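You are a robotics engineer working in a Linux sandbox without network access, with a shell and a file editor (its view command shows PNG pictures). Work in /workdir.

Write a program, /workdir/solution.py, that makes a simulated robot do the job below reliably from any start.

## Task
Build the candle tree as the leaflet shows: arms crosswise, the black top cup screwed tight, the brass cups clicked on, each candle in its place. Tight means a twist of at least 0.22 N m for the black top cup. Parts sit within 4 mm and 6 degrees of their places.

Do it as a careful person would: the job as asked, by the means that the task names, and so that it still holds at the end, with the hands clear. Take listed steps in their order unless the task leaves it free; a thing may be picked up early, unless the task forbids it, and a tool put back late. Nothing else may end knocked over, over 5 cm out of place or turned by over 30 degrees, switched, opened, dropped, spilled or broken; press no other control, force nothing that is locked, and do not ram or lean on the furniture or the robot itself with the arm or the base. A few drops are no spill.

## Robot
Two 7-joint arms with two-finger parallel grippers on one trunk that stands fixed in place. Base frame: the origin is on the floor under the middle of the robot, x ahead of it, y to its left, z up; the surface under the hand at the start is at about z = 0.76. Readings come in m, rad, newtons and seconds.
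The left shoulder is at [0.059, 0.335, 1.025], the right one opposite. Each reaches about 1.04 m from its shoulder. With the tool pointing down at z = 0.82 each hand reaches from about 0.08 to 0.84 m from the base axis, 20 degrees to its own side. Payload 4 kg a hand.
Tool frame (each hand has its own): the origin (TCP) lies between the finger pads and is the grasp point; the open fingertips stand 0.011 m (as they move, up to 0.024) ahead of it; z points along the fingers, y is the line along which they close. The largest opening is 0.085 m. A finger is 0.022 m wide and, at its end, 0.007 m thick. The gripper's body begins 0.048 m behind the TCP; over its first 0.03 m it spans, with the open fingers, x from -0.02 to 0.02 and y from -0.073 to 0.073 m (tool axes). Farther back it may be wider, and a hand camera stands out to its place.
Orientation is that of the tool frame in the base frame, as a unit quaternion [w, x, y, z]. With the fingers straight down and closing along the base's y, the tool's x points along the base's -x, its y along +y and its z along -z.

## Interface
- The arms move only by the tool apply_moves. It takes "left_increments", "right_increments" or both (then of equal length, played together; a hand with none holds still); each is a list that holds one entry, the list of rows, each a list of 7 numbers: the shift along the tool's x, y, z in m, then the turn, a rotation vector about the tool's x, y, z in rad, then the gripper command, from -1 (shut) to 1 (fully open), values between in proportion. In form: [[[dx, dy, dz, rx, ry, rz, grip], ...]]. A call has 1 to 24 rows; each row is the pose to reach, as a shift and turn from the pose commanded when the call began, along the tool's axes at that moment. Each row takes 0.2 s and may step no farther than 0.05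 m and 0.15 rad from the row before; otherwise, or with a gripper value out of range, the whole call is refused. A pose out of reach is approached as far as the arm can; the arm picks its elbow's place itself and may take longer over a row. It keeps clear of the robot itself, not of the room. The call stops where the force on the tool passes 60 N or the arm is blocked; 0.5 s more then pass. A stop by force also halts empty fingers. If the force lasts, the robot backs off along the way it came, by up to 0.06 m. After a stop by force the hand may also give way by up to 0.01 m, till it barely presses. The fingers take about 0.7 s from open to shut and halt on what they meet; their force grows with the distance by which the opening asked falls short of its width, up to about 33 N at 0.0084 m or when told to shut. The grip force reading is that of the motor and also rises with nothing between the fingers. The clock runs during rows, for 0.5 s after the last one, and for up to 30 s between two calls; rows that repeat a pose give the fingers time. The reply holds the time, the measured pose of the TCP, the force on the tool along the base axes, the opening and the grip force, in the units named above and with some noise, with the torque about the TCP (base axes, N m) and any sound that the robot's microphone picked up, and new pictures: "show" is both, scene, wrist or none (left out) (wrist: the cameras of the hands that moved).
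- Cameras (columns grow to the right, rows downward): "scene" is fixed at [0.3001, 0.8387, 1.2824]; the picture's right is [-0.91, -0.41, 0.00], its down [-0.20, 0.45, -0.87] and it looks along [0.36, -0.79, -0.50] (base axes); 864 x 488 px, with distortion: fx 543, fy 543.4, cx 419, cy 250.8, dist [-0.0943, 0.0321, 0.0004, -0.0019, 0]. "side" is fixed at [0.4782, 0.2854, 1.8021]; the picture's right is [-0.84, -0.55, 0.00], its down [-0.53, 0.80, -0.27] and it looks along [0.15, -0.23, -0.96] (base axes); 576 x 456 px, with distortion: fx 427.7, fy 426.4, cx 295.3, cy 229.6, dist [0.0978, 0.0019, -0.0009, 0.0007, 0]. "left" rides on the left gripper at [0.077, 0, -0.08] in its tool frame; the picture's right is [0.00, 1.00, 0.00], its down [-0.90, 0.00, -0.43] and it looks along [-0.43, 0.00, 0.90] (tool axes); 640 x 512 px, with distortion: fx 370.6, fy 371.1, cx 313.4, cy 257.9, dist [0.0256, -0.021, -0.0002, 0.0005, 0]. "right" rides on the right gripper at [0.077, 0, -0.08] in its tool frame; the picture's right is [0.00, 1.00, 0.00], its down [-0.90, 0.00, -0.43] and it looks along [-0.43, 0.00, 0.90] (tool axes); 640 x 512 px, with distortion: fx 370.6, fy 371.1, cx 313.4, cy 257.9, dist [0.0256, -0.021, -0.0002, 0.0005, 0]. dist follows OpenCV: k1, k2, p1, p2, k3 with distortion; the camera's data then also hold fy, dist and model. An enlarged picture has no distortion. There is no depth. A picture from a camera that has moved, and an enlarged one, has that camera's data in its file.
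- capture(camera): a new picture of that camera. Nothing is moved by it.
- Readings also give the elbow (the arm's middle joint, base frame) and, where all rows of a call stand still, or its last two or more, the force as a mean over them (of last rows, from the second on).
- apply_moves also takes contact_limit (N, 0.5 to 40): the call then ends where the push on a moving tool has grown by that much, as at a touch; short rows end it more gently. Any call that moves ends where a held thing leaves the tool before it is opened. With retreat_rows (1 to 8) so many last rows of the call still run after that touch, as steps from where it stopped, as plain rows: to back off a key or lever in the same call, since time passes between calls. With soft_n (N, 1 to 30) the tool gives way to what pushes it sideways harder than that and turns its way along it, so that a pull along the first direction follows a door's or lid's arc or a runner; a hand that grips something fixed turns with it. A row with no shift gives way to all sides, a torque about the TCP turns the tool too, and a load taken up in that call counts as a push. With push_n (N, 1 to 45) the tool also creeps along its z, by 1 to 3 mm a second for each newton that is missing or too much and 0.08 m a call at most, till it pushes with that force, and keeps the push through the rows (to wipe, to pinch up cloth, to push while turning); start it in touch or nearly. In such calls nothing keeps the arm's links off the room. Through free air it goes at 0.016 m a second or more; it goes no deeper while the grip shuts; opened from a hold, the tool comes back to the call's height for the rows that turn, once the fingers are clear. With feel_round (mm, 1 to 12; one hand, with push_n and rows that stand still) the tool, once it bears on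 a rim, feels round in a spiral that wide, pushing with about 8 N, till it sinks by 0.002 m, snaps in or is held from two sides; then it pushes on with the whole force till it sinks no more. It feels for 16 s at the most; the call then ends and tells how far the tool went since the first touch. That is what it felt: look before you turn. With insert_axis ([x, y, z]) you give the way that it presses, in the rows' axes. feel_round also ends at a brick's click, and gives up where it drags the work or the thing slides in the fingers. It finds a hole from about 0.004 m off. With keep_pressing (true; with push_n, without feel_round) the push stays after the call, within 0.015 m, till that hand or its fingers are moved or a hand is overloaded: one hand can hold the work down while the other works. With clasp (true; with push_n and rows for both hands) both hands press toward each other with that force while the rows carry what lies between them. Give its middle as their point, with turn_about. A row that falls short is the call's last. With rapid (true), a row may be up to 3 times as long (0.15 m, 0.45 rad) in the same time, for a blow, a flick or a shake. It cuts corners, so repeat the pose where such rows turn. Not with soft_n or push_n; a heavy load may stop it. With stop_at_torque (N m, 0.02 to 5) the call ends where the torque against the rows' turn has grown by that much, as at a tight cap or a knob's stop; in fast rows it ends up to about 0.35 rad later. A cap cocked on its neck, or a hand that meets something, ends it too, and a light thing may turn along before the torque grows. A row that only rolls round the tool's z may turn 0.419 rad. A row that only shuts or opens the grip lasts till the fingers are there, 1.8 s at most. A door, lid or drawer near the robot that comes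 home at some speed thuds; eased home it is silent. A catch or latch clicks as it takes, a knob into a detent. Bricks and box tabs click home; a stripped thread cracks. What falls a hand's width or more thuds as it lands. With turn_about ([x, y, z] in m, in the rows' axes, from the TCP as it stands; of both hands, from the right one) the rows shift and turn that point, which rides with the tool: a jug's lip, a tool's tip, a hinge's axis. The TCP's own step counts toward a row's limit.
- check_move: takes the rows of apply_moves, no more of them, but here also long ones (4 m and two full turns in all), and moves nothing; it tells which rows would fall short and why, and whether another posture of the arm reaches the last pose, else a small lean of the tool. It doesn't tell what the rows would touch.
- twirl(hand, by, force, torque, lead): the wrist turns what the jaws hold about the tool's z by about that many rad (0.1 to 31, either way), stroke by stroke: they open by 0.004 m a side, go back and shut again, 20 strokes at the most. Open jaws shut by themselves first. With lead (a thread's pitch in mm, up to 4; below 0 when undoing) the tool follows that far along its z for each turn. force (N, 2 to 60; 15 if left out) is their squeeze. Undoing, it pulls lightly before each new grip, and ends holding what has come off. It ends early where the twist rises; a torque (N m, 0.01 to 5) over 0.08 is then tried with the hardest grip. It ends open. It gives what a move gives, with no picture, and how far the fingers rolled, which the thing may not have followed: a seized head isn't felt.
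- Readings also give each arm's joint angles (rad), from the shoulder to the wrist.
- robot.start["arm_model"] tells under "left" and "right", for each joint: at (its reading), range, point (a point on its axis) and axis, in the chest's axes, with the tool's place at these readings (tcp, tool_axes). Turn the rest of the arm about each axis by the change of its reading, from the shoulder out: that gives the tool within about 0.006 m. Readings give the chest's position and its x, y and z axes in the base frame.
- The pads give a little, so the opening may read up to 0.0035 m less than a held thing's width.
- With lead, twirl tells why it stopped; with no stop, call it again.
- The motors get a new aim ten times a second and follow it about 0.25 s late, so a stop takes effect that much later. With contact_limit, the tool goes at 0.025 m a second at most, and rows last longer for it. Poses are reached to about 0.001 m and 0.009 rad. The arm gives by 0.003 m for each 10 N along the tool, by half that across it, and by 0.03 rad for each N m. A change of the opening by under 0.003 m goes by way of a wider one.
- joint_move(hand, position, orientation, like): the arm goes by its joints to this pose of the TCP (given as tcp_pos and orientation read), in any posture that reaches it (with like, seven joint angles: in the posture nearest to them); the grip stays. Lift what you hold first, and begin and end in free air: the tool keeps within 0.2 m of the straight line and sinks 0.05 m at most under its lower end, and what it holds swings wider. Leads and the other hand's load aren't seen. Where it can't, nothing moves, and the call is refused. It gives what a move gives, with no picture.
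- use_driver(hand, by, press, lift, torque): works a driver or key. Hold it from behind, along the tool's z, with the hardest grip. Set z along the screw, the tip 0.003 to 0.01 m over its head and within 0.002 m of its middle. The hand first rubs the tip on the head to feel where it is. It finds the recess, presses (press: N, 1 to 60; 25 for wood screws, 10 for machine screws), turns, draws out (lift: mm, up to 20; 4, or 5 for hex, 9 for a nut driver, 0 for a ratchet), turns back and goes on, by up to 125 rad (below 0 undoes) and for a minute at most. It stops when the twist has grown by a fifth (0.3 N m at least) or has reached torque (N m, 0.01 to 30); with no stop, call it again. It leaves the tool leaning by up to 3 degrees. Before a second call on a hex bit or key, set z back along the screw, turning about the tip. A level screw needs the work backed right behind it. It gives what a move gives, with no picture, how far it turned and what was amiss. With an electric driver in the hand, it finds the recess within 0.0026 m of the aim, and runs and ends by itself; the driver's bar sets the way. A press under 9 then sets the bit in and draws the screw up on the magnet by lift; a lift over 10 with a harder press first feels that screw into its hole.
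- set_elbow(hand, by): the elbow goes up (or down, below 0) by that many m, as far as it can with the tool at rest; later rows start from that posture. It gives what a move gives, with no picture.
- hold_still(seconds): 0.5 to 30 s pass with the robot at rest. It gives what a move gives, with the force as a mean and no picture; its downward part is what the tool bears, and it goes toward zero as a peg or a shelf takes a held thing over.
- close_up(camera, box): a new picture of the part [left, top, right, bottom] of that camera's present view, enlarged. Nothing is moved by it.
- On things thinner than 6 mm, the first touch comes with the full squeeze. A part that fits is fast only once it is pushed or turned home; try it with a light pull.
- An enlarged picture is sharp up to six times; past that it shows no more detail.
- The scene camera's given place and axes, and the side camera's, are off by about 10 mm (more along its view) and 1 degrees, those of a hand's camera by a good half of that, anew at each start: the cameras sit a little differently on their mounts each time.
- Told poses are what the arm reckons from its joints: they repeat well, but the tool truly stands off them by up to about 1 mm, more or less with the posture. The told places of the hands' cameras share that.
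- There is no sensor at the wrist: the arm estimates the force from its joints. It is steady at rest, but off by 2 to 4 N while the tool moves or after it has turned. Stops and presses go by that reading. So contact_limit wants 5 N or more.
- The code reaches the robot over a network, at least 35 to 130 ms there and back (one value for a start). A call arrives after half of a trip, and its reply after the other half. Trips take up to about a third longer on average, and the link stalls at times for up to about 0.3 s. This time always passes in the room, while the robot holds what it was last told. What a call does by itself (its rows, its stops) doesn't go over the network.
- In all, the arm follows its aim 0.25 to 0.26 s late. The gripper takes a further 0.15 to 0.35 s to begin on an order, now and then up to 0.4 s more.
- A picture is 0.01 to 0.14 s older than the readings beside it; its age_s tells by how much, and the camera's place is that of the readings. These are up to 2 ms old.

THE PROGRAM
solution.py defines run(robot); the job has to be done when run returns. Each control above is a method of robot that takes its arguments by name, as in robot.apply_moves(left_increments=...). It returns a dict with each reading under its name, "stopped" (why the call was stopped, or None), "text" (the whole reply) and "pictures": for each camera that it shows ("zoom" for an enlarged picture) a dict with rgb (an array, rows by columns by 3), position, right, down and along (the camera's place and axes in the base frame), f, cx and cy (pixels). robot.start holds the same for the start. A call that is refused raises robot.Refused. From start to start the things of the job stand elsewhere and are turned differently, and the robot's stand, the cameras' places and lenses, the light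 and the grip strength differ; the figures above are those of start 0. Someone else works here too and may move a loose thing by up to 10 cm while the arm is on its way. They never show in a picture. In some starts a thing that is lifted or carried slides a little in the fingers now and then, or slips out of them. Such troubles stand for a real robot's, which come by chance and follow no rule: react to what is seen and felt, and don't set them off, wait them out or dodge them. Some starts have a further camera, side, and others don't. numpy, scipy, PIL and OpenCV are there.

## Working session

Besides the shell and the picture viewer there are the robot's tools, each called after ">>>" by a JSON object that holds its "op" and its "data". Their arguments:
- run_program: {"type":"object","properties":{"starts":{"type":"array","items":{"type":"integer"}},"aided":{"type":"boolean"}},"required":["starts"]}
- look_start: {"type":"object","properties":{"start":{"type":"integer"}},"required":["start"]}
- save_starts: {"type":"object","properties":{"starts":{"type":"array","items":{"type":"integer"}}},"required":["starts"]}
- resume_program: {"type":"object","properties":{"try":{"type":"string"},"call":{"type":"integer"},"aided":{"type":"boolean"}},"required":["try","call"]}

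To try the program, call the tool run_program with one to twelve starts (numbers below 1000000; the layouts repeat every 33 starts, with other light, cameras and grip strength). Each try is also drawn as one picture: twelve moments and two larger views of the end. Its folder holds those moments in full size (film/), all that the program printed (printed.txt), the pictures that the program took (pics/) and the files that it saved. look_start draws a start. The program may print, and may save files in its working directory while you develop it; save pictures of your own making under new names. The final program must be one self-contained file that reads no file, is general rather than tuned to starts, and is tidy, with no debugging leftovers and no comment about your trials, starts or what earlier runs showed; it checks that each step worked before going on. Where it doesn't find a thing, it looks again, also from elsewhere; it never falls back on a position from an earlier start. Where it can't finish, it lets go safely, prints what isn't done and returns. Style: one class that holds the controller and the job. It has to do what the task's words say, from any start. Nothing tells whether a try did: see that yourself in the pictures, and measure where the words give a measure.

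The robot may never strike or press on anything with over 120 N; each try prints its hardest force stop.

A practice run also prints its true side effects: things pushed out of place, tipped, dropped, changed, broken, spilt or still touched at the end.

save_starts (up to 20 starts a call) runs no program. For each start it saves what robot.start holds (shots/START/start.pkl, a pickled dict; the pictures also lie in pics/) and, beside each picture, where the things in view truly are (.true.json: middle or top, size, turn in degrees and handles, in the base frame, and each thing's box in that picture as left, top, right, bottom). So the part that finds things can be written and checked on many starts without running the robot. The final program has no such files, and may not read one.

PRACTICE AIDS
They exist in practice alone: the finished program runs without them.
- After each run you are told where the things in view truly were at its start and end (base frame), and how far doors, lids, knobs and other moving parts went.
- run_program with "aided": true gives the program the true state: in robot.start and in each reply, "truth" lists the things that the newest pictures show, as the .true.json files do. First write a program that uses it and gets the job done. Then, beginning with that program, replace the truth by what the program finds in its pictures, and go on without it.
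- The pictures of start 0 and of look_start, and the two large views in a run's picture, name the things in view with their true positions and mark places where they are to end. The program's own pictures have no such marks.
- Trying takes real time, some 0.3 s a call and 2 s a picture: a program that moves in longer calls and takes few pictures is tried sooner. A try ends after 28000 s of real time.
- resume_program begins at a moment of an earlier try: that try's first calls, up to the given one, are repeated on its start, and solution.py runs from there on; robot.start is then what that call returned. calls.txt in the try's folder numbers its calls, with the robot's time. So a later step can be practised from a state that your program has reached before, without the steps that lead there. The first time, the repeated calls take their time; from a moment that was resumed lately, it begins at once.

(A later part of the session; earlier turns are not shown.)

```bash
cd /workdir && sed -n 1,520p solution.py
```

```text
"""Builds the candle tree of the leaflet with two arms and their hand cameras."""
from contextlib import suppress
from functools import cache
from itertools import product
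from types import SimpleNamespace as Record

import cv2
import numpy as np
from scipy.spatial.transform import Rotation

UP = np.array([0.0, 0.0, 1.0])
MM = 0.001
TABLE = 0.76


# ---------------------------------------------------------------------------------------------
# Poses (4 x 4 matrices)
# ---------------------------------------------------------------------------------------------

def norm(vectors):
    return np.linalg.norm(vectors, axis=-1)


def unit(vectors):
    return vectors / (norm(vectors)[..., None] + 1e-12)


def turn(vector):
    return Rotation.from_rotvec(np.array(vector, float)).as_matrix()


def turn_of(matrix):
    return Rotation.from_matrix(matrix[..., :3, :3]).as_rotvec()


def pose_of(position=(0, 0, 0), axes=np.eye(3)):
    pose = np.eye(4)
    pose[:3, :3], pose[:3, 3] = axes, position
    return pose


def inverse(pose):
    return np.linalg.inv(pose)


def placed(pose, points):
    return np.asarray(points) @ pose[:3, :3].T + pose[:3, 3]


def shifted(pose, shift):
    return pose_of(shift) @ pose


def turned(pose, vector, about):
    axes = turn(vector)
    return pose_of(about - axes @ about, axes) @ pose


def spin(angle):
    return pose_of(axes=turn(UP * angle))


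def heading(vector):
    return np.arctan2(vector[..., 1], vector[..., 0])


def on_table(pose):
    return pose_of((*pose[:2, 3], TABLE)) @ spin(heading(pose[:3, 0]))


def wrapped(angle, period=2 * np.pi):
    return (angle + period / 2) % period - period / 2


def lean(pose):
    return np.arccos(np.clip(pose[2, 2], -1, 1))


def swing(start, end):
    """The shortest turn that takes one direction to another."""
    axis = np.cross(start, end)
    return unit(axis) * np.arctan2(norm(axis), start @ end)


# ---------------------------------------------------------------------------------------------
# Shapes
# ---------------------------------------------------------------------------------------------

def solid(profile, creases=(), core=(0, 0), at=(0, 0), facets=16, weight=1, hollow=False):
    """A profile of (radius, height) in mm, swept round a rectangle, as samples of its edges."""
    profile = np.array(profile, float)
    angles = (np.arange(4)[:, None] + np.linspace(0, 1, facets + 1)).ravel() * np.pi / 2
    hubs = np.repeat([(1, 1), (-1, 1), (-1, -1), (1, -1)], facets + 1, 0) * core + at
    if not any(core):
        angles = np.arange(4 * facets) * np.pi / 2 / facets
        hubs = hubs[:len(angles)]
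    spokes = np.stack([np.cos(angles), np.sin(angles), 0 * angles], 1)
    mesh = (np.pad(hubs, ((0, 0), (0, 1)))[:, None] + spokes[:, None] * profile[:, :1]
            + UP * profile[:, 1:])
    slopes = unit(np.diff(profile, axis=0))
    faces = unit(spokes + np.roll(spokes, -1, 0))[:, None] * slopes[:, 1:] - UP * slopes[:, :1]
    edges = []
    for k in range(len(mesh)):
        for j in range(len(slopes)):
            if j and slopes[j - 1, 0] * slopes[j, 1] > slopes[j - 1, 1] * slopes[j, 0]:
                edges.append((mesh[k - 1, j], mesh[k, j], *faces[k - 1, j - 1:j + 1], j in creases))
            if slopes[j, 1] > 0.1:
                edges.append((mesh[k, j], mesh[k, j + 1], faces[k - 1, j], faces[k, j], False))
    samples = []
    for start, end, one, other, crease in edges:
        length = norm(end - start)
        count = int(np.ceil(length / 2.5))
        samples += [[*(start + (end - start) * (i + 0.5) / count) * MM, *(end - start) / length,
                     *one, *other, crease, weight * length / count] for i in range(count)]
    section = np.zeros((600, 300), np.uint8)
    if not hollow:
        cv2.fillPoly(section, [np.int32(np.round((profile + [0, 1]) * 4))], 1)
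    return Record(edges=np.array(samples), core=np.array(core) * MM, at=np.r_[at, 0] * MM,
                  section=cv2.erode(section, np.ones((3, 3))) > 0)


def within(solids, points):
    """Which of the points, given in the shape's own frame, lie in its material."""
    found = np.zeros(points.shape[:-1], bool)
    for body in solids:
        (x, y, z), (half_x, half_y) = np.moveaxis(points - body.at, -1, 0), body.core
        radius = np.hypot(np.maximum(abs(x) - half_x, 0), np.maximum(abs(y) - half_y, 0))
        found |= body.section[np.clip(z * 4000 + 4.5, 0, 599).astype(int),
                              np.minimum(radius * 4000 + 0.5, 299).astype(int)]
    return found


def shape(*solids, reversible=False, tips=(np.pi / 2,), **facts):
    """A kind of part. Tips are the angles at which it rests when it has toppled."""
    edges = np.vstack([body.edges for body in solids])
    low, high = edges[:, :3].min(0), edges[:, :3].max(0)
    grid = np.stack(np.meshgrid(*map(np.arange, low, high, [2 * MM] * 3)), -1).reshape(-1, 3)
    middle = UP * high[2] / 2
    return Record(solids=solids, edges=edges, skin=np.r_[edges[:, :3], grid[within(solids, grid)]],
                  height=high[2], middle=middle, reach=norm(edges[:, :3] - middle).max(),
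                  reversible=reversible, tips=tips, **facts)


def assembly(parts):
    """Upright parts, square to each other, as one shape. Those with play only hide the others."""
    solids = []
    for part in parts:
        axes = part.pose[:3, :3]
        for body in part.form.solids:
            edges = body.edges[:0 if part.form.sort in ("bead", "candle") else None].copy()
            edges[:, :12] = (edges[:, :12].reshape(-1, 3) @ axes.T).reshape(-1, 12)
            edges[:, :3] += part.pose[:3, 3]
            solids.append(Record(edges=edges, core=np.abs(axes[:2, :2] @ body.core),
                                 at=placed(part.pose, body.at), section=body.section))
    return shape(*solids, sort="base", name="tree")


def outline(form, pose, eye):
    """Visible edge points of a shape, their outward normals, lengths and which are silhouette."""
    eye = placed(inverse(pose), eye)
    edges = form.edges
    rays = unit(eye - edges[:, :3])
    front = (rays[:, None] * edges[:, 6:12].reshape(-1, 2, 3)).sum(2) > 0
    rim = front[:, 0] != front[:, 1]
    keep = np.flatnonzero(rim | front.all(1) & (edges[:, 12] > 0))
    steps = np.geomspace(0.8 * MM, max(50 * MM, 0.8 * form.height), 24)[:, None]
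    keep = keep[~within(form.solids, edges[keep, None, :3] + rays[keep, None] * steps).any(1)]
    edges = edges[keep]
    normals = unit(np.cross(edges[:, 3:6], rays[keep]))
    normals *= np.sign((normals * (edges[:, 6:9] + edges[:, 9:12])).sum(1) + 1e-9)[:, None]
    lengths = edges[:, 13] * norm(np.cross(edges[:, 3:6], rays[keep]))
    return placed(pose, edges[:, :3]), normals @ pose[:3, :3].T, lengths, rim[keep]


def bead(outside, rings, **facts):
    top = outside[-1][1]
    bore = [(6.3, top / 2), (6.3, 2), (7.8, 0)]
    profile = bore + outside + [(radius, top - level) for radius, level in bore[::-1]]
    creases = [index for ring in rings for index in (ring, len(profile) - 1 - ring)]
    return shape(solid(profile, creases), sort="bead", **facts)


def cup(outside, **facts):
    profile = [(0, 0), *outside, (14, 12), (14, 30), (12.1, 30), (10.6, 27), (10.6, 12), (0, 12)]
    return shape(solid(profile, (4, 6, 7)), sort="cup", width=28 * MM, stem=2 * outside[0][0] * MM,
                 **facts)


def candle(colour):
    profile = [(0, 0), (9, 0), (10.2, 2), (10.2, 66), (8.1, 71.5), (2.4, 76.3), (0, 76.3)]
    return shape(solid(profile, facets=10), sort="candle", colour=colour, radius=10.2 * MM,
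                 width=20.4 * MM, name=colour + " candle")


def arm(span, name):
    bar = solid([(0, 0), (7.2, 0), (7.2, 10), (0, 10)], (2,), (span + 6.6, 6.6), facets=5)
    hole = solid([(1, 10), (0, 10), (0, 0)], (1,), (4.35, 4.35), facets=1, weight=2, hollow=True)
    studs = [solid([(0, 10), (3, 10), (3, 18), (0, 18)], (2,), at=(x, 0), facets=5, weight=3)
             for x in (-span, span)]
    return shape(bar, hole, *studs, sort="arm", colour="walnut", radius=14 * MM, width=28 * MM,
                 span=span * MM, name=name)


BASE = shape(solid([(0, 0), (70, 0), (70, 9.3), (68.6, 10.5), (12, 22), (0, 22)], facets=24),
             solid([(0, 24), (0, 124)], core=(4, 4), facets=1),
             solid([(3.6, 140.5), (3.05, 142), (0, 142)], (1,), facets=6),
             sort="base", colour="slate", radius=70 * MM, width=8 * MM, name="base")
POST = shape(*BASE.solids[1:], sort="base", radius=20 * MM, name="post")
GREEN_BEAD = bead([(18.3, 0), (19.9, 3.2), (20, 13), (12, 30)], (1, 2, 3), colour="green",
                  radius=20 * MM, width=40 * MM, name="green bead", tips=(0.4, 2, np.pi / 2))
RED_BEAD = bead([(11, 0), (17, 6), (19.5, 13), (19.5, 23), (17, 30), (11, 36)], (1, 2, 3),
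                colour="red", radius=19.5 * MM, width=39 * MM, name="red bead", reversible=True)
WHITE_BEAD = bead([(11.5, 0), (13, 2), (13, 24), (11.5, 26)], (1, 2), colour="white",
                  radius=13 * MM, width=26 * MM, name="white bead", reversible=True)
LONG_ARM, SHORT_ARM = arm(98, "long arm"), arm(60, "short arm")
TOP_CUP = cup([(9, 0), (9, 9.5), (15.2, 9.5), (17.5, 12)], colour="black", radius=17.5 * MM,
              name="black top cup", tips=(1, 1.77))
BRASS_CUP = cup([(8.5, 0), (8.5, 9.5), (18.5, 9.5), (21, 12)], colour="brass", radius=21 * MM,
                name="brass cup", tips=(0.77, 1.95))
GREEN_CANDLE, WHITE_CANDLE, RED_CANDLE = candle("green"), candle("white"), candle("red")


def fingertip(opening):
    """How far the fingertips stand ahead of the TCP."""
    return np.interp(opening, (0, 0.03, 0.04, 0.055, 0.07, 0.085),
                     (0.0243, 0.0235, 0.0224, 0.02, 0.0163, 0.0111))


def finger_boxes(opening):
    """Pad, finger and knuckle of the finger on the tool's +y side, as pairs of corners."""
    inner, tip = opening / 2, fingertip(opening)
    knuckle = 0.062 + 0.13 * opening
    return [((-0.011, inner, tip - 0.038), (0.011, inner + 0.007, tip)),
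            ((-0.008, inner + 0.007, tip - 0.038), (0.008, inner + 0.013, tip - 0.005)),
            ((-0.014, inner + 0.002, tip - 0.06), (0.014, inner + 0.032, tip - 0.038)),
            ((-0.02, 0.0, -0.095), (0.02, knuckle, tip - 0.058))]


def corners(low, high):
    return np.stack(np.meshgrid(*zip(low, high)), -1).reshape(-1, 3)


# ---------------------------------------------------------------------------------------------
# Pictures
# ---------------------------------------------------------------------------------------------

MOUNT = pose_of((0.0769, 0, -0.079), turn((0, -0.4448, 0)) @ turn(UP * np.pi / 2))
CELL = 2 * MM
MAP_CORNER = np.array([0.2, -0.8])
MAP_SIZE = (440, 840)


def view_of(picture):
    """A picture without distortion, at several scales, with its lens."""
    lens = np.array([[picture["f"], 0, picture["cx"] - 0.5],
                     [0, picture.get("fy", picture["f"]), picture["cy"] - 0.5], [0, 0, 1]])
    image = np.asarray(picture["rgb"], np.float32)
    if picture.get("dist") is not None:
        maps = cv2.initUndistortRectifyMap(lens, np.array(picture["dist"], float), None, lens,
                                           image.shape[1::-1], cv2.CV_32F)
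        image = cv2.remap(image, *maps, cv2.INTER_CUBIC, borderMode=cv2.BORDER_REPLICATE)
    levels = [cv2.GaussianBlur(np.clip(image, 0, 255), (0, 0), 0.6)]
    for _ in range(4):
        levels.append(cv2.pyrDown(levels[-1]))
    return Record(levels=levels, lens=lens, size=np.array(image.shape[1::-1]), pose=MOUNT,
                  clear=np.ones(image.shape[:2], np.uint8), tone=np.zeros(3))


def project(view, points):
    pixels = (points - view.pose[:3, 3]) @ view.pose[:3, :3] @ view.lens.T
    return pixels[..., :2] / np.maximum(pixels[..., 2:], 0.005)


def sampled(image, pixels, **how):
    return cv2.remap(image, pixels.astype(np.float32), None, cv2.INTER_LINEAR, **how)


def paint(mask, view, points, value):
    hull = cv2.convexHull(np.int32(np.round(project(view, points))))
    cv2.fillConvexPoly(mask, hull, value)
    cv2.polylines(mask, [hull], True, value, 3)


def disc(radius):
    return np.uint8(np.hypot(*np.mgrid[-radius:radius + 1, -radius:radius + 1]) < radius + 0.45)


def grown(image, radius):
    return cv2.dilate(image + np.uint8(0), disc(radius))


def shrunk(image, radius):
    return cv2.erode(image + np.uint8(0), disc(radius))


def tones(colours):
    """Redness, yellowness and lightness on a logarithmic scale."""
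    return np.log(colours + 8) @ np.float32([[1, 0, 1 / 3], [-1, 1, 1 / 3], [0, -1, 1 / 3]])


def situate(view, mount, tool, opening, table_tone):
    """Gives a view its place in the room, its fingers' mask and the table's tone in it."""
    view.pose = mount
    for box in finger_boxes(opening):
        for side in (1, -1):
            paint(view.clear, view, corners(*box) * (1, side, 1), 0)
    view.pose, view.tool = tool @ mount, tool
    seen = tones(view.levels[3]).reshape(-1, 3)
    table = seen[(np.abs(seen - table_tone) < (0.05, 0.05, 0.6)).all(1)]
    view.tone = np.median(table, 0) if len(table) > 0.15 * len(seen) else table_tone
    return view


def tinted(colour, view, colours):
    """Which pixels show a material, judged against the tone of the table."""
    red, yellow, light = np.moveaxis(tones(colours) - view.tone, -1, 0)
    grey = (np.abs(red + 0.12) < 0.11) & (np.abs(yellow - red) < 0.1)
    return {"red": lambda: (red > 0.35) & (yellow < 0.05),
            "green": lambda: (red < -0.3) & (yellow > 0),
            "brass": lambda: (yellow - red > 0.17) & (red > -0.14) & (yellow > 0.1),
            "white": lambda: (red > -0.175) & (red < -0.05) & (np.abs(yellow + 0.03) < 0.105)
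            & (light > -0.2) & (yellow - red + 0.15 * light > 0.035),
            "black": lambda: grey & (light < -0.55),
            "slate": lambda: grey & (red < -0.06) & (red > -0.2) & (light < 0),
            "walnut": lambda: (red > 0.03) & (red < 0.3) & (np.abs(yellow - red + 0.11) < 0.065),
            "beech": lambda: (red > 0) & (red < 0.2) & (yellow > 0.1) & (yellow - red > 0.03),
            "mat": lambda: (red < -0.14) & (red > -0.33) & (yellow < -0.11) & (light > -0.7),
            "table": lambda: (np.abs(red) < 0.075) & (np.abs(yellow - 0.85 * red) < 0.04)
            & (light > -0.9)}[colour]()


def edges_near(view, points, normals, reach):
    """Offsets and strengths of the picture's edges along each normal, and the colours inside."""
    shown = sampled(view.clear, project(view, points[None]))[0] + 1e-6
    depth = np.average((points - view.pose[:3, 3]) @ view.pose[:3, 2], weights=shown)
    pixel = max(depth, 0.03) / view.lens[0, 0]
    reach = max(reach, 2 * pixel)
    level = int(np.clip(np.log2(reach / pixel / 5), 0, len(view.levels) - 1))
    step = 0.7 * pixel * 2 ** level
    count = int(np.ceil(reach / step)) + 3
    along = np.arange(-count, count + 1) * step
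    pixels = project(view, points[:, None] + normals[:, None] * along[:, None])
    seen = sampled(view.clear, pixels[:, count - 2:count + 3]).all(1)
    colours = sampled(view.levels[level], pixels / 2 ** level, borderMode=cv2.BORDER_REPLICATE)
    change = norm(colours[:, 3:-1] - colours[:, 1:-3])
    before, here, after = change[:, :-2], change[:, 1:-1], change[:, 2:]
    peak = (here > before) & (here >= after) & seen[:, None]
    fraction = np.clip((after - before) / (4 * here - 2 * before - 2 * after + 1e-6), -0.5, 0.5)
    return Record(offset=along[3:-3] + step * fraction, seen=seen, pixel=pixel, reach=reach,
                  strength=peak * here / (norm(colours[:, 3:-3]) + 60), inner=colours[:, :-6])


def best_edges(found, expected=0.0):
    """For each point the distance to its likeliest edge, and how far that can be trusted."""
    miss = found.offset - np.reshape(expected, (-1, 1))
    merit = np.minimum(found.strength, 0.25) ** 0.7 * np.exp(-2 * (miss / found.reach) ** 2)
    choice = np.arange(len(miss)), merit.argmax(1)
    trust = np.clip(found.strength[choice] / 0.07 - 0.25, 0, 1)
    return miss[choice], trust / (1 + (2.5 * miss[choice] / found.reach) ** 2) ** 2


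def find_mount(views):
    """Where a camera sits on its hand, from the edges of the open fingers' pads."""
    lines = [((11, 44.14, -25), (11, 44.14, 6), 16), ((11, 49.23, -25), (11, 49.23, 6), 16),
             ((11, 45, -26.18), (11, 48.3, -26.18), 4), ((-7, 42.6, 11.14), (7, 42.6, 11.14), 10),
             ((-10.81, 42.6, -22), (-10.81, 42.6, 6), 12)]
    samples = np.array([np.multiply([point * MM, unit(np.subtract(end, start))], (1, side, 1))
                        for side in (1, -1) for start, end, count in lines
                        for point in np.linspace(start, end, count)])
    points, tangents = samples[:, 0], samples[:, 1]
    view = Record(**vars(views[0]))
    view.levels = [np.mean(same, 0) for same in zip(*(each.levels for each in views))]
    normals = unit(np.cross(tangents, points - MOUNT[:3, 3]))
    shifts = np.mgrid[-12:13, -12:13, -20:21].reshape(3, -1).T * MM
    light = np.log(view.levels[1].mean(2) + 20)
    one, other = (sampled(light, project(view, points + side * normals - shifts[:, None]) / 2,
                          borderMode=cv2.BORDER_REPLICATE) for side in (-MM, MM))
    view.pose = shifted(MOUNT, shifts[np.minimum(np.abs(one - other), 0.35).sum(1).argmax()])
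    for reach in (2, 1.5, 1, 1, 0.7, 0.7):
        eye = view.pose[:3, 3]
        normals = unit(np.cross(tangents, points - eye))
        miss, trust = best_edges(edges_near(view, points, normals, reach * MM))
        slope = -np.hstack([normals, np.cross(points - eye, normals)])
        step = np.linalg.solve(slope.T * trust @ slope + 2e-4 * np.eye(6), slope.T @ (trust * miss))
        view.pose = shifted(turned(view.pose, step[3:], eye), step[:3])
    return view.pose, trust.mean()


def fit(form, pose, views, reaches, spread, prior=None):
    """Moves a shape till its edges lie on those of the views.

    The search narrows through reaches (mm). Spread tells how far the pose may be from the prior:
    three shifts in mm and three turns in rad. Blur may swell the outline, and of several views each
    may be a little off by itself. Quality is the share of the silhouette that was found; evidence
    also counts the creases, and ranks different attitudes at one place.
    """
    prior = pose if prior is None else prior
    far = np.array([norm(view.pose[:3, 3] - pose[:3, 3]) for view in views])
    slack = far * (1.5e-3 if len(views) > 1 else 1e-6)
    swell = 0.3 * np.mean(far / [view.lens[0, 0] for view in views])
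    stiffness = np.r_[np.array(spread) * (MM, MM, MM, 1, 1, 1), swell, np.repeat(slack, 2)] ** -2.0
    step = np.zeros(len(stiffness))
    for reach in reaches:
        middle = placed(pose, form.middle)
        matches = []
        for index, view in enumerate(views):
            points, normals, lengths, rim = outline(form, pose, view.pose[:3, 3])
            found = edges_near(view, points, normals, reach * MM + 1.5 * slack[index])
            found.reach = max(reach * MM, 2 * found.pixel)
            if form.sort != "base":
                inside = tinted(form.colour, view, found.inner[rim])
                found.strength[rim] *= np.where(inside, 1, 0.5)
            slope = np.zeros((len(points), len(step)))
            slope[:, :7] = np.c_[normals, np.cross(points - middle, normals), rim]
            slope[:, 7 + 2 * index:9 + 2 * index] = normals @ view.pose[:3, :2]
            matches.append((found, slope, lengths * found.seen, rim))
        strayed, step[:6] = np.zeros(len(step)), 0
        strayed[:6] = *(middle - placed(prior, form.middle)), *turn_of(pose @ inverse(prior))
        for _ in range(3):
            normal, pull, tally = np.diag(stiffness), -stiffness * (strayed + step), []
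            for found, slope, lengths, rim in matches:
                miss, trust = best_edges(found, slope @ step)
                weight = 0.5 * trust * lengths / ((0.25 * found.reach) ** 2 + (0.15 * MM) ** 2)
                normal, pull = normal + slope.T * weight @ slope, pull + slope.T @ (weight * miss)
                tally.append((trust[rim] @ lengths[rim] / max(lengths[rim].sum(), 40),
                              (trust - np.where(rim, 0.5, 0.2)) @ lengths))
            step += np.linalg.solve(normal, pull)
        pose = shifted(turned(pose, step[3:6], middle), step[:3])
    quality, evidence = np.mean(sorted(tally)[-3:], 0)
    return Record(form=form, pose=pose, quality=quality, evidence=evidence)


def refit(part, view, spread):
    """Fits a part from several first guesses, since its rings are easily taken for each other."""
    tries = [fit(part.form, part.pose, [view], (5, 3, 2, 1.2, 0.8, 0.6), spread)]
    for nudge in ((0, 0, 0), (0, 2, 0), (0, -2, 0), (0, 0, 4), (0, 0, -4)):
        guess = shifted(part.pose, view.pose[:3, :3] @ nudge * MM)
        tries.append(fit(part.form, guess, [view], (1.5, 1.2, 0.8, 0.6), spread, part.pose))
    return max(tries, key=lambda each: each.evidence)


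# ---------------------------------------------------------------------------------------------
# Finding the parts on the table
# ---------------------------------------------------------------------------------------------

def from_above(view, mask, height):
    """A picture's mask, laid on the map's cells at a height over the table."""
    plane = np.array([[0, CELL, MAP_CORNER[0]], [CELL, 0, MAP_CORNER[1]], [0, 0, TABLE + height]])
    plane[:, 2] -= view.pose[:3, 3]
    return cv2.warpPerspective(mask.astype(np.uint8), view.lens @ view.pose[:3, :3].T @ plane,
                               MAP_SIZE[::-1], flags=cv2.INTER_NEAREST | cv2.WARP_INVERSE_MAP)


def patches(views, height, radius, half_length=0.0):
    """Places and headings where the views' masks agree on a round or oblong patch, best first."""
    votes = sum(from_above(view, view.mask & view.clear, height) for view in views)
    voters = sum(from_above(view, view.clear, height) for view in views)
    share = cv2.pyrDown(np.float32(votes / np.maximum(voters, 1.5)))
    size = int((half_length + radius + 0.02) / CELL / 2)
    x, y = np.mgrid[-size:size + 1, -size:size + 1] * 2 * CELL
    angles = np.linspace(0, np.pi, 1 + int(half_length * 450), endpoint=False)
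    scores = []
    for angle in angles:
        along, across = x * np.cos(angle) + y * np.sin(angle), y * np.cos(angle) - x * np.sin(angle)
        beyond = np.hypot(np.maximum(np.abs(along) - half_length, 0), across) - radius
        body, ring = beyond < 0, (beyond > 0.003) & (beyond < 0.015)
        scores.append(cv2.filter2D(share, -1, body / body.sum() - ring / ring.sum()))
    best, angle = np.max(scores, 0), angles[np.argmax(scores, 0)]
    cells = np.argwhere((best > 0.2) & (best >= cv2.dilate(best, np.ones((7, 7)))))
    cells = cells[np.argsort(-best[tuple(cells.T)])]
    return [(MAP_CORNER + cell * 2 * CELL, angle[tuple(cell)]) for cell in cells]


def attitudes(form, middle, angle, lying=False):
    """Poses in which a part may be at a place, the usual one first."""
    if form.sort == "arm":
        turns = [(0, (roll, 0, 0)) for roll in (0, 0.35, -0.35, 0.7, -0.7, 1.57, -1.57, 2.6, -2.6)]
    elif form.sort == "candle" and lying:
        turns = [(0, (0, tip, 0)) for tip in (1.57, -1.57, 1.1, -1.1, 2, -2)]
    elif form.sort in ("base", "candle"):
        turns = [(0, (0, 0, 0))]
    else:
        turns = [(0, (0, 0, 0)), (0, (0, np.pi, 0))]
        turns += [(yaw, (0, tip, 0)) for tip in form.tips for yaw in np.arange(12) * np.pi / 6]
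    return [pose_of(middle, turn(UP * (angle + yaw)) @ turn(tip)) @ pose_of(-form.middle)
            for yaw, tip in turns]


def guesses(form, views, count):
    """Groups of poses in which a part may be, one group for each patch of its colour."""
    def at(seen, middle, half_length=0.0):
        return [attitudes(form, np.r_[place, TABLE + middle], angle, half_length > 0)
                for place, angle in patches(views, seen, form.radius, half_length)[:count]]

    if form is BASE:
        return at(0.01, form.height / 2)
    if form.sort == "arm":
        return at(0.018, 0.018, form.span)
    if form.sort == "candle":
        return at(0.072, 0.045) + at(0.016, 0.016, 0.027)
    return at(form.height / 2 + 0.004, form.height / 2 + 0.004)


def middle_of(part):
    return placed(part.pose, part.form.middle)


def spine(part):
    """Points along the longest line through a part."""
    form = part.form
    half = ((form.span, 0, 0) if form.sort == "arm"
            else UP * max(form.height / 2 - form.radius, 0))
    return placed(part.pose, form.middle + np.linspace(-1, 1, 15)[:, None] * half)


def gap(one, other):
    return norm(spine(one)[:, None] - spine(other)).min() - one.form.radius - other.form.radius


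def underside(part):
```

```bash
cd /workdir && sed -n 520,1000p solution.py
```

```text
def underside(part):
    return placed(part.pose, part.form.edges[:, :3])[:, 2].min()


def in_sight(view, part):
    """The share of a part that a view takes in."""
    points = placed(part.pose, part.form.edges[None, ::25, :3])
    return sampled(view.clear, project(view, points)).mean()


def best_views(views, part, count=4):
    """The nearest views that show most of a part."""
    costs = [(norm(view.pose[:3, 3] - part.pose[:3, 3]) - 0.4 * share, index)
             for index, view in enumerate(views) if (share := in_sight(view, part)) > 0.6]
    return [views[index] for _, index in sorted(costs)[:count]]


def shadow_of(parts, view):
    """The pixels of a view that some parts fill."""
    mask = np.zeros_like(view.clear)
    for part in parts:
        for body in part.form.solids:
            paint(mask, view, placed(part.pose, body.edges[:, :3]), 1)
    return mask


def cover(part, view):
    """How much more of a part's colour shows within its outline than right around it."""
    body = np.zeros_like(view.clear)
    paint(body, view, placed(part.pose, part.form.solids[0].edges[:, :3]), 1)
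    inside, ring = shrunk(body, 2) & view.clear, (grown(body, 4) - body) & view.clear
    return cv2.mean(view.mask, inside)[0] - cv2.mean(view.mask, ring)[0]


def studs_show(part, views):
    tops = placed(part.pose, [(side * part.form.span, 0, part.form.height) for side in (1, -1)])
    window = np.mgrid[-9:10, -9:10].reshape(2, -1).T
    brass = [tinted("brass", view, sampled(view.levels[0], project(view, tops)[:, None] + window))
             for view in views]
    return (np.sum(brass, 2).mean(0) > 8).all()


def best_fit(form, poses, views):
    """The attitude that fits best; the others are tried only if the first leaves doubt."""
    spread = (8, 8, 0.5, 0.003, 0.003, 0.001) if form is BASE else (8, 8, 4, 0.3, 0.3, 0.3)
    usual, *others = poses
    tries = [fit(form, usual, views, (8, 8, 5, 4, 3, 2, 1.5), spread)]
    tries[0].evidence += 10 * (lean(usual) < 1 and form.sort != "arm")
    if form.sort == "arm" and studs_show(tries[0], views):
        others = [pose for pose in others if lean(pose) < 1]
    if tries[0].quality < 0.8 or lean(usual) > 1:
        rough = [fit(form, pose, views, (8, 5, 3), spread) for pose in others]
        tries += [fit(form, each.pose, views, (4, 3, 2, 1.5), spread)
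                  for each in sorted(rough, key=lambda each: -each.evidence)[:3]]
    return max(tries, key=lambda each: (underside(each) > TABLE - 8 * MM, each.evidence))


def find(form, views, count, known):
    """The parts of one form that lie about apart from the known ones, likeliest first."""
    for view in views:
        mask = np.uint8(tinted(form.colour, view, view.levels[0]) > shadow_of(known, view))
        widest = 1.7 * form.radius * view.lens[0, 0] / (view.pose[2, 3] - TABLE)
        narrow = cv2.distanceTransform(mask, cv2.DIST_L2, 5) < widest
        view.mask = mask * (cv2.distanceTransform(np.uint8(narrow), cv2.DIST_L2, 5) > 1.4 * widest)
    found = []
    for poses in guesses(form, views, count + 5):
        near = best_views(views, Record(form=form, pose=poses[0]))
        if len(near) > 1:
            part = best_fit(form, poses, near)
            part.rank = part.quality * np.median([cover(part, view) for view in near])
            part.rank *= max(in_sight(view, part) for view in near) ** 2
            part.rank += 0.25 * (form.sort == "arm" and studs_show(part, near))
            if known:
                away = norm((middle_of(part) - middle_of(known[0])) * (2, 1, 0))
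                part.rank *= np.interp(away, (0.5, 0.75), (1, 0.55))
            found.append(part)
    kept = []
    for part in sorted(found, key=lambda each: -each.rank):
        if all(gap(part, other) > -16 * MM for other in kept + known):
            kept.append(part)
    return kept


# ---------------------------------------------------------------------------------------------
# The map of heights
# ---------------------------------------------------------------------------------------------

MAT = 0.009
PLACES = np.moveaxis(np.indices(MAP_SIZE), 0, -1) * CELL + MAP_CORNER


def cells_of(points):
    index = np.clip((points[..., :2] - MAP_CORNER) / CELL + 0.5, 0, np.subtract(MAP_SIZE, 1))
    return tuple(np.moveaxis(index.astype(np.int32), -1, 0))


def with_parts(ground, parts):
    heights = np.zeros_like(ground)
    for part in parts:
        points = placed(part.pose, part.form.skin)
        np.maximum.at(heights, cells_of(points), points[:, 2] - TABLE)
    return np.maximum(ground, shrunk(grown(heights, 1), 1))


def at_rest(part):
    """A part's pose with the noise taken out of a level attitude and of its height."""
    form, middle = part.form, middle_of(part)
    if form.sort == "arm":
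        yaw, pitch, roll = Rotation.from_matrix(part.pose[:3, :3]).as_euler("ZYX")
        angles = yaw, pitch * (abs(pitch) > 0.025), roll * (abs(roll) > 0.13)
    else:
        axis = part.pose[:3, 2] * (-1 if form.reversible and lean(part.pose) > np.pi / 2 else 1)
        tip = np.arccos(np.clip(axis[2], -1, 1))
        off_level = wrapped(tip, np.pi if form.sort == "cup" else np.pi / 2)
        angles = heading(axis), tip - off_level * (abs(off_level) < 0.003 / form.reach), 0
    pose = pose_of(middle, Rotation.from_euler("ZYX", angles).as_matrix()) @ pose_of(-form.middle)
    floating = underside(Record(form=form, pose=pose)) - TABLE
    if floating > 0.004:
        floating = (floating - MAT) * (abs(floating - MAT) < 0.002)
    return shifted(pose, -UP * floating)


def ground_of(views, parts):
    """Heights over the table of all that isn't a part, and the area that surely is table.

    Mats, rails and the rack are told by their colours. The strip behind the mats, where the
    leaflet stands, counts as a steep slope.
    """
    masks = []
    for view in views:
        table, mat, beech = (tinted(colour, view, view.levels[0])
                             for colour in ("table", "mat", "beech"))
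        hidden = grown(shadow_of(parts, view), 2)
        beech = shrunk(grown(grown(shrunk(beech > hidden, 1), 1), 12), 12)
        other = grown(shrunk(view.clear > (table | mat | grown(hidden | beech, 4)), 4), 4)
        masks.append(np.dstack([view.clear, mat, beech, other]) * (view.clear > hidden)[..., None])

    def shares(height):
        votes = sum(from_above(view, mask, height) for view, mask in zip(views, masks))
        return np.moveaxis(votes[..., 1:] / np.maximum(votes[..., :1], 1), -1, 0)

    ground, mats = np.zeros(MAP_SIZE, np.float32), []
    mat, beech, other = shares(MAT)
    ground[grown(shrunk(other > 0.7, 4), 5) > 0] = 0.035
    taken = np.uint8(with_parts(0 * ground, parts) > 0)
    blue = grown(shrunk(mat + beech > 0.5, 5), 5)
    blue |= shrunk(grown(blue, 16), 16) & grown(taken, 5)
    for contour in cv2.findContours(blue, cv2.RETR_EXTERNAL, cv2.CHAIN_APPROX_SIMPLE)[0]:
        patch = cv2.fillPoly(np.zeros_like(blue), [contour], 1) > 0
        if mat[patch].sum() * CELL ** 2 > 0.02:
            mats.append(np.int32(np.round(cv2.boxPoints(cv2.minAreaRect(contour)))))
        ground[patch] = 0.02
    cv2.fillPoly(ground, mats, MAT)
    ground[(shares(0.017)[1] > 0.55) & (shrunk(ground, 3) > 0)] = 0.017
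    ground[grown(shrunk(shares(0.029)[1] > 0.55, 4), 4) > 0] = 0.029
    boxes = mats or [cv2.findNonZero(taken)[:, 0]]
    rows, columns = np.indices(MAP_SIZE)
    front, back = max(box[:, 1].min() for box in boxes), min(box[:, 1].max() for box in boxes)
    beside = np.abs(columns - np.clip(columns, *np.sort(np.vstack(boxes)[:, 0])[[0, -1]]))
    ground[(rows < front) & (ground > MAT)] = 0
    behind = (rows - back) * CELL - 0.08
    for part in parts:
        ahead, aside = np.moveaxis(PLACES - middle_of(part)[:2], -1, 0)
        behind = np.minimum(behind, ahead + 0.25 * np.abs(aside) - part.form.radius - 0.028)
    slope = np.float32(np.minimum(1.8 * behind, 0.28))
    return np.maximum(ground, slope), (rows > front + 20) & (rows < back) & (beside < 70)


# ---------------------------------------------------------------------------------------------
# Planning
# ---------------------------------------------------------------------------------------------

SHOULDERS = {"left": np.array([0.06, 0.335, 1.025]), "right": np.array([0.06, -0.335, 1.025])}
UPPER_ARM, FOREARM, WRIST_TO_TOOL = 0.4208, 0.3143, 0.3095
PLAIN_POSTURE = np.array([0, 0.3, 0, 1.6, 0, 0.8, 0])
WIDE_OPEN, HALF_PAD = 0.085, 0.011
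PITCH, THREAD = 1.25 * MM / (2 * np.pi), 5 * MM
FULL_TURN = THREAD / PITCH
SPINS = np.array([spin(angle) for angle in np.arange(24) * np.pi / 12])
DRAGS = (spin(-0.05), spin(-0.3))  # how little and how far tightening the top cup turns the tree
HAND_BOXES = [((-0.02, -0.04, -0.078), (0.02, 0.04, -0.048)),
              ((-0.036, -0.04, -0.165), (0.036, 0.04, -0.082)),
              ((-0.042, -0.042, -0.36), (0.042, 0.042, -0.165)),
              ((0.064, -0.013, -0.118), (0.099, 0.013, -0.082)),
              ((0.036, -0.012, -0.13), (0.07, 0.012, -0.105)),
              ((-0.055, -0.017, -0.122), (-0.036, 0.017, -0.084)),
              ((0.036, -0.045, -0.165), (0.08, 0.045, -0.143))]


def facing(azimuth, tilt):
    """Tool axes with the camera on the side of an azimuth and the fingers tilted toward it."""
    return turn(UP * azimuth) @ turn((0, -tilt, 0)) @ np.diag([1.0, -1, -1])


def perch(eye, azimuth=0.0):
    """The tool pose that puts a hand's camera at a place, looking straight down."""
    return pose_of(eye, facing(azimuth, 0.448)) @ pose_of(-MOUNT[:3, 3])


def bearing(side, points):
    return heading(points - SHOULDERS[side])


def twist_of(side, tools):
    """How far the wrist is rolled from having its camera on the side away from the shoulder."""
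    ahead = np.arctan2(tools[..., 1, 0] + tools[..., 0, 1], tools[..., 0, 0] - tools[..., 1, 1])
    return wrapped(ahead - bearing(side, tools[..., :3, 3]))


def strain(side, tools):
    """How awkward tool poses, and the way straight up from them, are for an arm."""
    pointing, twist = tools[..., :3, 2], np.abs(twist_of(side, tools))
    cost = np.where((twist > 2.6) | (pointing[..., 2] > -0.28), np.inf, 0.15 * twist ** 2)
    for height in (tools[..., 2, 3], np.maximum(tools[..., 2, 3] + 0.05, TABLE + 0.17)):
        wrist = tools[..., :3, 3] + UP * (height - tools[..., 2, 3])[..., None]
        reach = wrist - WRIST_TO_TOOL * pointing - SHOULDERS[side]
        far, along = norm(reach), unit(reach)
        inner = np.clip((FOREARM ** 2 + far ** 2 - UPPER_ARM ** 2) / (2 * FOREARM * far), -1, 1)
        upward = unit(UP - along * along[..., 2:]) * np.sqrt(1 - inner ** 2)[..., None]
        bend = np.arccos(np.clip(((along * inner[..., None] - upward) * pointing).sum(-1), -1, 1))
        cost = (cost + np.interp(far, (0.27, 0.36, 0.68, 0.728), (1, 0, 0, 1), np.inf, np.inf)
                + np.interp(bend, (0, 0.4, 1.6, 1.92), (0.4, 0, 0, 1), right=np.inf))
    return cost


def box_skin(boxes, step):
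    skins = []
    for low, high in boxes:
        counts = np.int32(np.ceil(np.subtract(high, low) / step)) + 1
        grid = np.stack(np.meshgrid(*map(np.linspace, low, high, counts)), -1).reshape(-1, 3)
        skins.append(grid[((grid == low) | (grid == high)).any(1)])
    return np.vstack(skins)


@cache
def hand_skin(opening, width):
    """Points on the fingers as they shut from an opening to a width, and on the rest of a hand."""
    *finger, knuckle = finger_boxes(opening)
    finger = box_skin(finger, 0.0056) + UP * (fingertip(width) - fingertip(opening))
    knuckle = box_skin([knuckle], 0.014)
    slant = opening / 2 + 0.85 * (fingertip(opening) - 0.012 - knuckle[:, 2])
    knuckle[:, 1] = np.minimum(knuckle[:, 1], slant)
    return (np.r_[finger, finger * (1, -1, 1)],
            np.r_[knuckle, knuckle * (1, -1, 1), box_skin(HAND_BOXES, 0.016)])


def scene_of(ground, parts):
    """The heights that fingers, the hand's body and a travelling hand have to stay over."""
    heights = with_parts(ground, parts) + np.float32(TABLE)
    spread = {radius: grown(heights, radius) for radius in (1, 2, 4, 7, 11)}
    return Record(heights=heights, travel=spread[11] + 0.022,
                  fingers=np.dstack([spread[radius] + 0.001 for radius in (1, 2, 4, 7)]),
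                  body=np.dstack([spread[radius] + 0.0015 * radius for radius in (4, 7, 11)]))


def crowding(scene, tools, grip):
    """How near tool poses come to other things; infinite where they touch."""
    cost = np.zeros(len(tools))
    checks = zip(hand_skin(grip.gape, grip.width), (scene.fingers, scene.body),
                 ((np.inf, 3, 1, 0.3), (np.inf, 1.5, 0.4)))
    for points, heights, fines in checks:
        for index in np.flatnonzero(np.isfinite(cost)):
            at = placed(tools[index], points)
            cost[index] += np.where((heights[cells_of(at)] > at[:, 2:]).any(0), fines, 0).max()
    return cost


def grips(form, firm):
    """Ways to hold a part: the tool's pose in the part's frame, and what speaks against it.

    Each is given by the tool's tilt from the part's axis, the height of the pads' lowest corner
    and their offset from the axis (mm). Only firm ones will do for fitting the part.
    """
    def grip(tilt, low, offset, cost, width=form.width, gape=None, azimuth=0.0):
        axes = facing(azimuth, tilt)
        touch = offset * MM, 0, low * MM + HALF_PAD * np.abs(axes[2]).sum()
        return Record(pose=pose_of(touch - axes[:, 2] * (fingertip(width) - HALF_PAD), axes),
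                      width=width, gape=gape or max(width + 0.013, 2 * form.radius + 0.008),
                      cost=cost)

    tilts = [0.3, 0.55, 0.78, 1, 1.25] + ([] if firm else [1.57, 1.85, 2.15, 2.4])
    tilts = [0] + tilts + [-tilt for tilt in tilts]
    if form.sort == "arm":
        span = form.span / MM
        offsets = np.linspace(18 - span, span - 18, 7)
        found = [grip(tilt, low, offset, abs(tilt - 0.55) + 0.6 * (low - 2) + 0.015 * abs(offset))
                 for tilt, low, offset in product(tilts, (2, 3.5), offsets) if abs(tilt) < 1.1]
        if not firm:
            found += [grip(tilt, 11.5, stud, 1.5 + abs(tilt - 0.3), 0.006, 0.02, side * np.pi / 2)
                      for tilt, stud, side in product(tilts, (span, -span), range(4))
                      if abs(tilt) < 0.8]
        return found
    lows = {"bead": (2.5, 5), "cup": (14.5,), "candle": (32, 42, 23)}[form.sort]
    found = []
    for tilt, (rank, low), shy in product(tilts, enumerate((10, 4) if form.reversible else lows),
                                          (0, 4.5, 8)):
        cost = abs(tilt - 0.6)
        if form.sort == "candle":
            cost = np.interp(tilt, (-1.25, 0, 0.3, 0.55, 1, 2.4), (1.5, 0.1, 0, 1.2, 0.6, 1))
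        if tilt or not shy:
            found.append(grip(tilt, low, -shy * np.sign(tilt), cost + 0.2 * rank + 0.12 * shy))
    if form is BRASS_CUP and firm:
        found += [grip(tilt, low, 0, 0.25 * (low - 13))
                  for tilt, low in product((0.42, 0.48, 0.56, 0.66), (14.5, 18.5))]
    elif form.sort == "candle" and not firm:
        for tilt, low, depth, roll in product(tilts, (22, 8), (6, 3.5), (0, 0.09, -0.09)):
            shy = HALF_PAD / MM * (abs(np.sin(tilt)) + abs(np.cos(tilt))) - depth
            if abs(tilt) > 0.7:
                found.append(grip(tilt, low, -shy * np.sign(tilt), 5 - 0.5 * depth - 0.02 * low,
                                  gape=form.width + 0.006))
                found[-1].pose = spin(roll) @ found[-1].pose
    elif not firm and not form.reversible:
        low, width = (22.5, form.stem) if form.sort == "cup" else (12, form.width)
        for tilt in tilts[:6]:
            found.append(grip(tilt, low, 0, 1 + abs(tilt - 0.6), width))
            found[-1].pose = upturned(form) @ found[-1].pose
    return found


def upturned(form):
    return turned(np.eye(4), (np.pi, 0, 0), form.middle)


def symmetries(form):
    """The turns of a part that leave it as it looks."""
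    if form.sort == "arm":
        return SPINS[::12]
    return np.r_[SPINS, upturned(form) @ SPINS] if form.reversible else SPINS


def rated(scene, tools, grip):
    """For each arm the cost of each tool pose."""
    strains = np.array([strain(side, tools) for side in SHOULDERS])
    within_reach = np.isfinite(strains).any(0)
    strains[:, within_reach] += crowding(scene, tools[within_reach], grip)
    return strains


def covered(scene, part):
    points = placed(part.pose, part.form.skin)
    return np.mean(scene.heights[cells_of(points)] > points[:, 2].max() + 0.005) > 0.03


def grip_cost(scene, part, grip):
    return grip.cost + rated(scene, part.pose @ symmetries(part.form) @ grip.pose, grip).min()


def usable_grips(scene, part, firm):
    return [grip for grip in grips(part.form, firm) if grip_cost(scene, part, grip) < np.inf]


def access(scene, part, firm):
    """The least cost of having a hand on a part."""
    if covered(scene, part):
        return np.inf
    return min(grip_cost(scene, part, grip) for grip in grips(part.form, firm))


def transfers(scene, part, goals, holds, sweep=0):
    """Ways to take a part and set it down in one of some poses, best first.

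    With sweep, the hand must be free to go on through so many of the poses before that one.
    """
    found = []
    for grip in [] if covered(scene, part) else holds:
        picks, puts = part.pose @ symmetries(part.form) @ grip.pose, goals @ grip.pose
        at_pick = rated(scene, picks, grip)
        if np.isfinite(at_pick).any():
            for side, taking, setting in zip(SHOULDERS, at_pick, rated(scene, puts, grip)):
                setting = np.max([np.roll(setting, back) for back in range(sweep + 1)], 0)
                rolls = np.abs(twist_of(side, picks)[:, None] - twist_of(side, puts))
                total = grip.cost + taking[:, None] + setting + 0.1 * rolls
                pick, put = np.unravel_index(total.argmin(), total.shape)
                found.append(Record(cost=total[pick, put], side=side, part=part, grip=grip,
                                    pick=picks[pick], goal=goals[put]))
    return sorted((each for each in found if each.cost < np.inf), key=lambda each: each.cost)


def best_stroke(scene, form, seat):
    """Cost, arm, grip, first azimuth and angle of the longest easy turn of a cup on the tree."""
    found = []
    for grip in grips(form, True):
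        costs = rated(scene, pose_of(seat) @ SPINS @ grip.pose, grip)
        for (side, cost), first in product(zip(SHOULDERS, costs), range(len(SPINS))):
            worst = np.maximum.accumulate(cost[first - np.arange(17)])
            found += [(grip.cost + worst[count] + 12 / count, side, grip, first, count)
                      for count in range(1, len(worst))]
    cost, side, grip, first, count = min(found, key=lambda each: each[0])
    return cost, side, grip, first * np.pi / 12, count * np.pi / 12


def best_roll(scene, part):
    """How shut fingers, drawn across its top, roll a lying part toward where there is room."""
    def room(direction):
        return min(step for step in range(50) if step == 49 or np.any(
            scene.heights[cells_of(skin + (step + 3) * MM * direction)] > skin[:, 2] + 4 * MM))

    skin, across = placed(part.pose, part.form.skin), unit(np.cross(part.pose[:3, 2], UP))
    shift = 0.028 * max(across, -across, key=room)
    top = np.r_[middle_of(part)[:2], skin[:, 2].max() - 4 * MM]
    grip = Record(width=0.0, gape=0.0)
    tools = np.vstack([pose_of(top) @ SPINS @ pose_of(axes=facing(0, tilt))
                       @ pose_of((HALF_PAD * np.sign(tilt), 0, -fingertip(0)))
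                       for tilt in (0, 0.3, 0.55, 0.78)])
    costs = (rated(scene, tools, grip) + rated(scene, shifted(tools, shift), grip)
             + 6 * np.abs(tools[:, :3, 2] @ across))
    side, index = np.unravel_index(costs.argmin(), costs.shape)
    if costs.min() == np.inf or room(unit(shift)) < 15:
        return None
    return Record(side=list(SHOULDERS)[side], grip=grip, press=tools[index], shift=shift)


def displacement(before, after):
    """The least movement that takes a part from one of its poses to another."""
    axis = 0 if before.form.sort == "arm" else 2
    one, other = before.pose[:3, axis], after.pose[:3, axis]
    tilt = turned(np.eye(4), swing(one, other * np.sign(one @ other)), middle_of(before))
    return shifted(tilt, middle_of(after) - middle_of(before))


def raised(scene, tool, points, least=0.0):
    """A tool pose, lifted till the points that ride with it are clear of everything."""
    at = placed(tool, points)
    return shifted(tool, UP * max(least, (scene.travel[cells_of(at)] - at[:, 2]).max()))


def route(scene, side, start, end, points):
    """Poses that lead up, over everything in the way, and down again."""
    def tip_of(tool):
        return swing(-UP, tool[:3, 2])

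    way = []
    for share in np.linspace(0, 1, 29):
        position, tip, twist = ((1 - share) * one + share * other for one, other in (
            (start[:3, 3], end[:3, 3]), (tip_of(start), tip_of(end)),
            (twist_of(side, start), twist_of(side, end))))
        tool = pose_of(position, turn(tip) @ facing(bearing(side, position) + twist, 0))
        way.append(raised(scene, tool, points))
    needs = np.array([tool[2, 3] for tool in way])
    needs = np.array([needs[max(k - 3, 0):k + 4].max() for k in range(0, len(way), 4)])
    arch = np.minimum(np.maximum.accumulate(needs), np.maximum.accumulate(needs[::-1])[::-1])
    way = [shifted(tool, UP * (height - tool[2, 3])) for tool, height in zip(way[::4], arch)]
    return way + [end]


def free_spots(scene, area, part, centre):
    """Yields level places with room all round, apart from the tree; those near a part first."""
    uneven = grown(scene.heights, 1) - shrunk(scene.heights, 1) > 0.002
    room, airy = (CELL * cv2.distanceTransform(np.uint8(~mask), cv2.DIST_L2, 5)
                  for mask in (uneven, scene.heights > TABLE + 0.02))
    away = norm(PLACES - middle_of(part)[:2])
    merit = (np.minimum(room, part.form.reach + 0.02) + np.minimum(airy, 0.1) - 0.08 * away
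             - 0.3 * np.maximum(PLACES[..., 0] - 0.6, 0))
    merit[~area | (np.minimum(room, airy) < 0.022) | (norm(PLACES - centre[:2]) < 0.17)] = -1
    while merit.max() > -1:
        cell = np.unravel_index(merit.argmax(), MAP_SIZE)
        yield np.r_[PLACES[cell], scene.heights[cell]]
        merit[norm(PLACES - PLACES[cell]) < 0.07] = -1


def resting_poses(scene, form, spot, lying):
    """Poses in which a part stands on a level place, or lies on it crosswise to the robot."""
    poses = pose_of(spot) @ SPINS
    if lying:
        tipped = [pose_of(spot, turn((side * form.tips[-1], 0, 0))) @ pose_of(-form.middle)
                  for side in (1, -1)]
        sunk = spot[2] - underside(Record(form=form, pose=tipped[0]))
        poses = np.vstack([shifted(pose, UP * sunk) @ SPINS for pose in tipped])
    under = [cells_of(placed(pose, form.edges[::5, :3])) for pose in poses]
    return poses[[scene.fingers[cells][:, 2].max() - scene.heights[cells].min() < 0.003
                  for cells in under]]


def done(place):
    return place.filled and place.fast


def places_on_tree():
    """The leaflet's steps: for each part its pose on the base and how far it sinks into place."""
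    def place(form, x, y, z, depth, angle=0.0):
        return Record(form=form, local=pose_of(np.array([x, y, z]) * MM) @ spin(angle),
```

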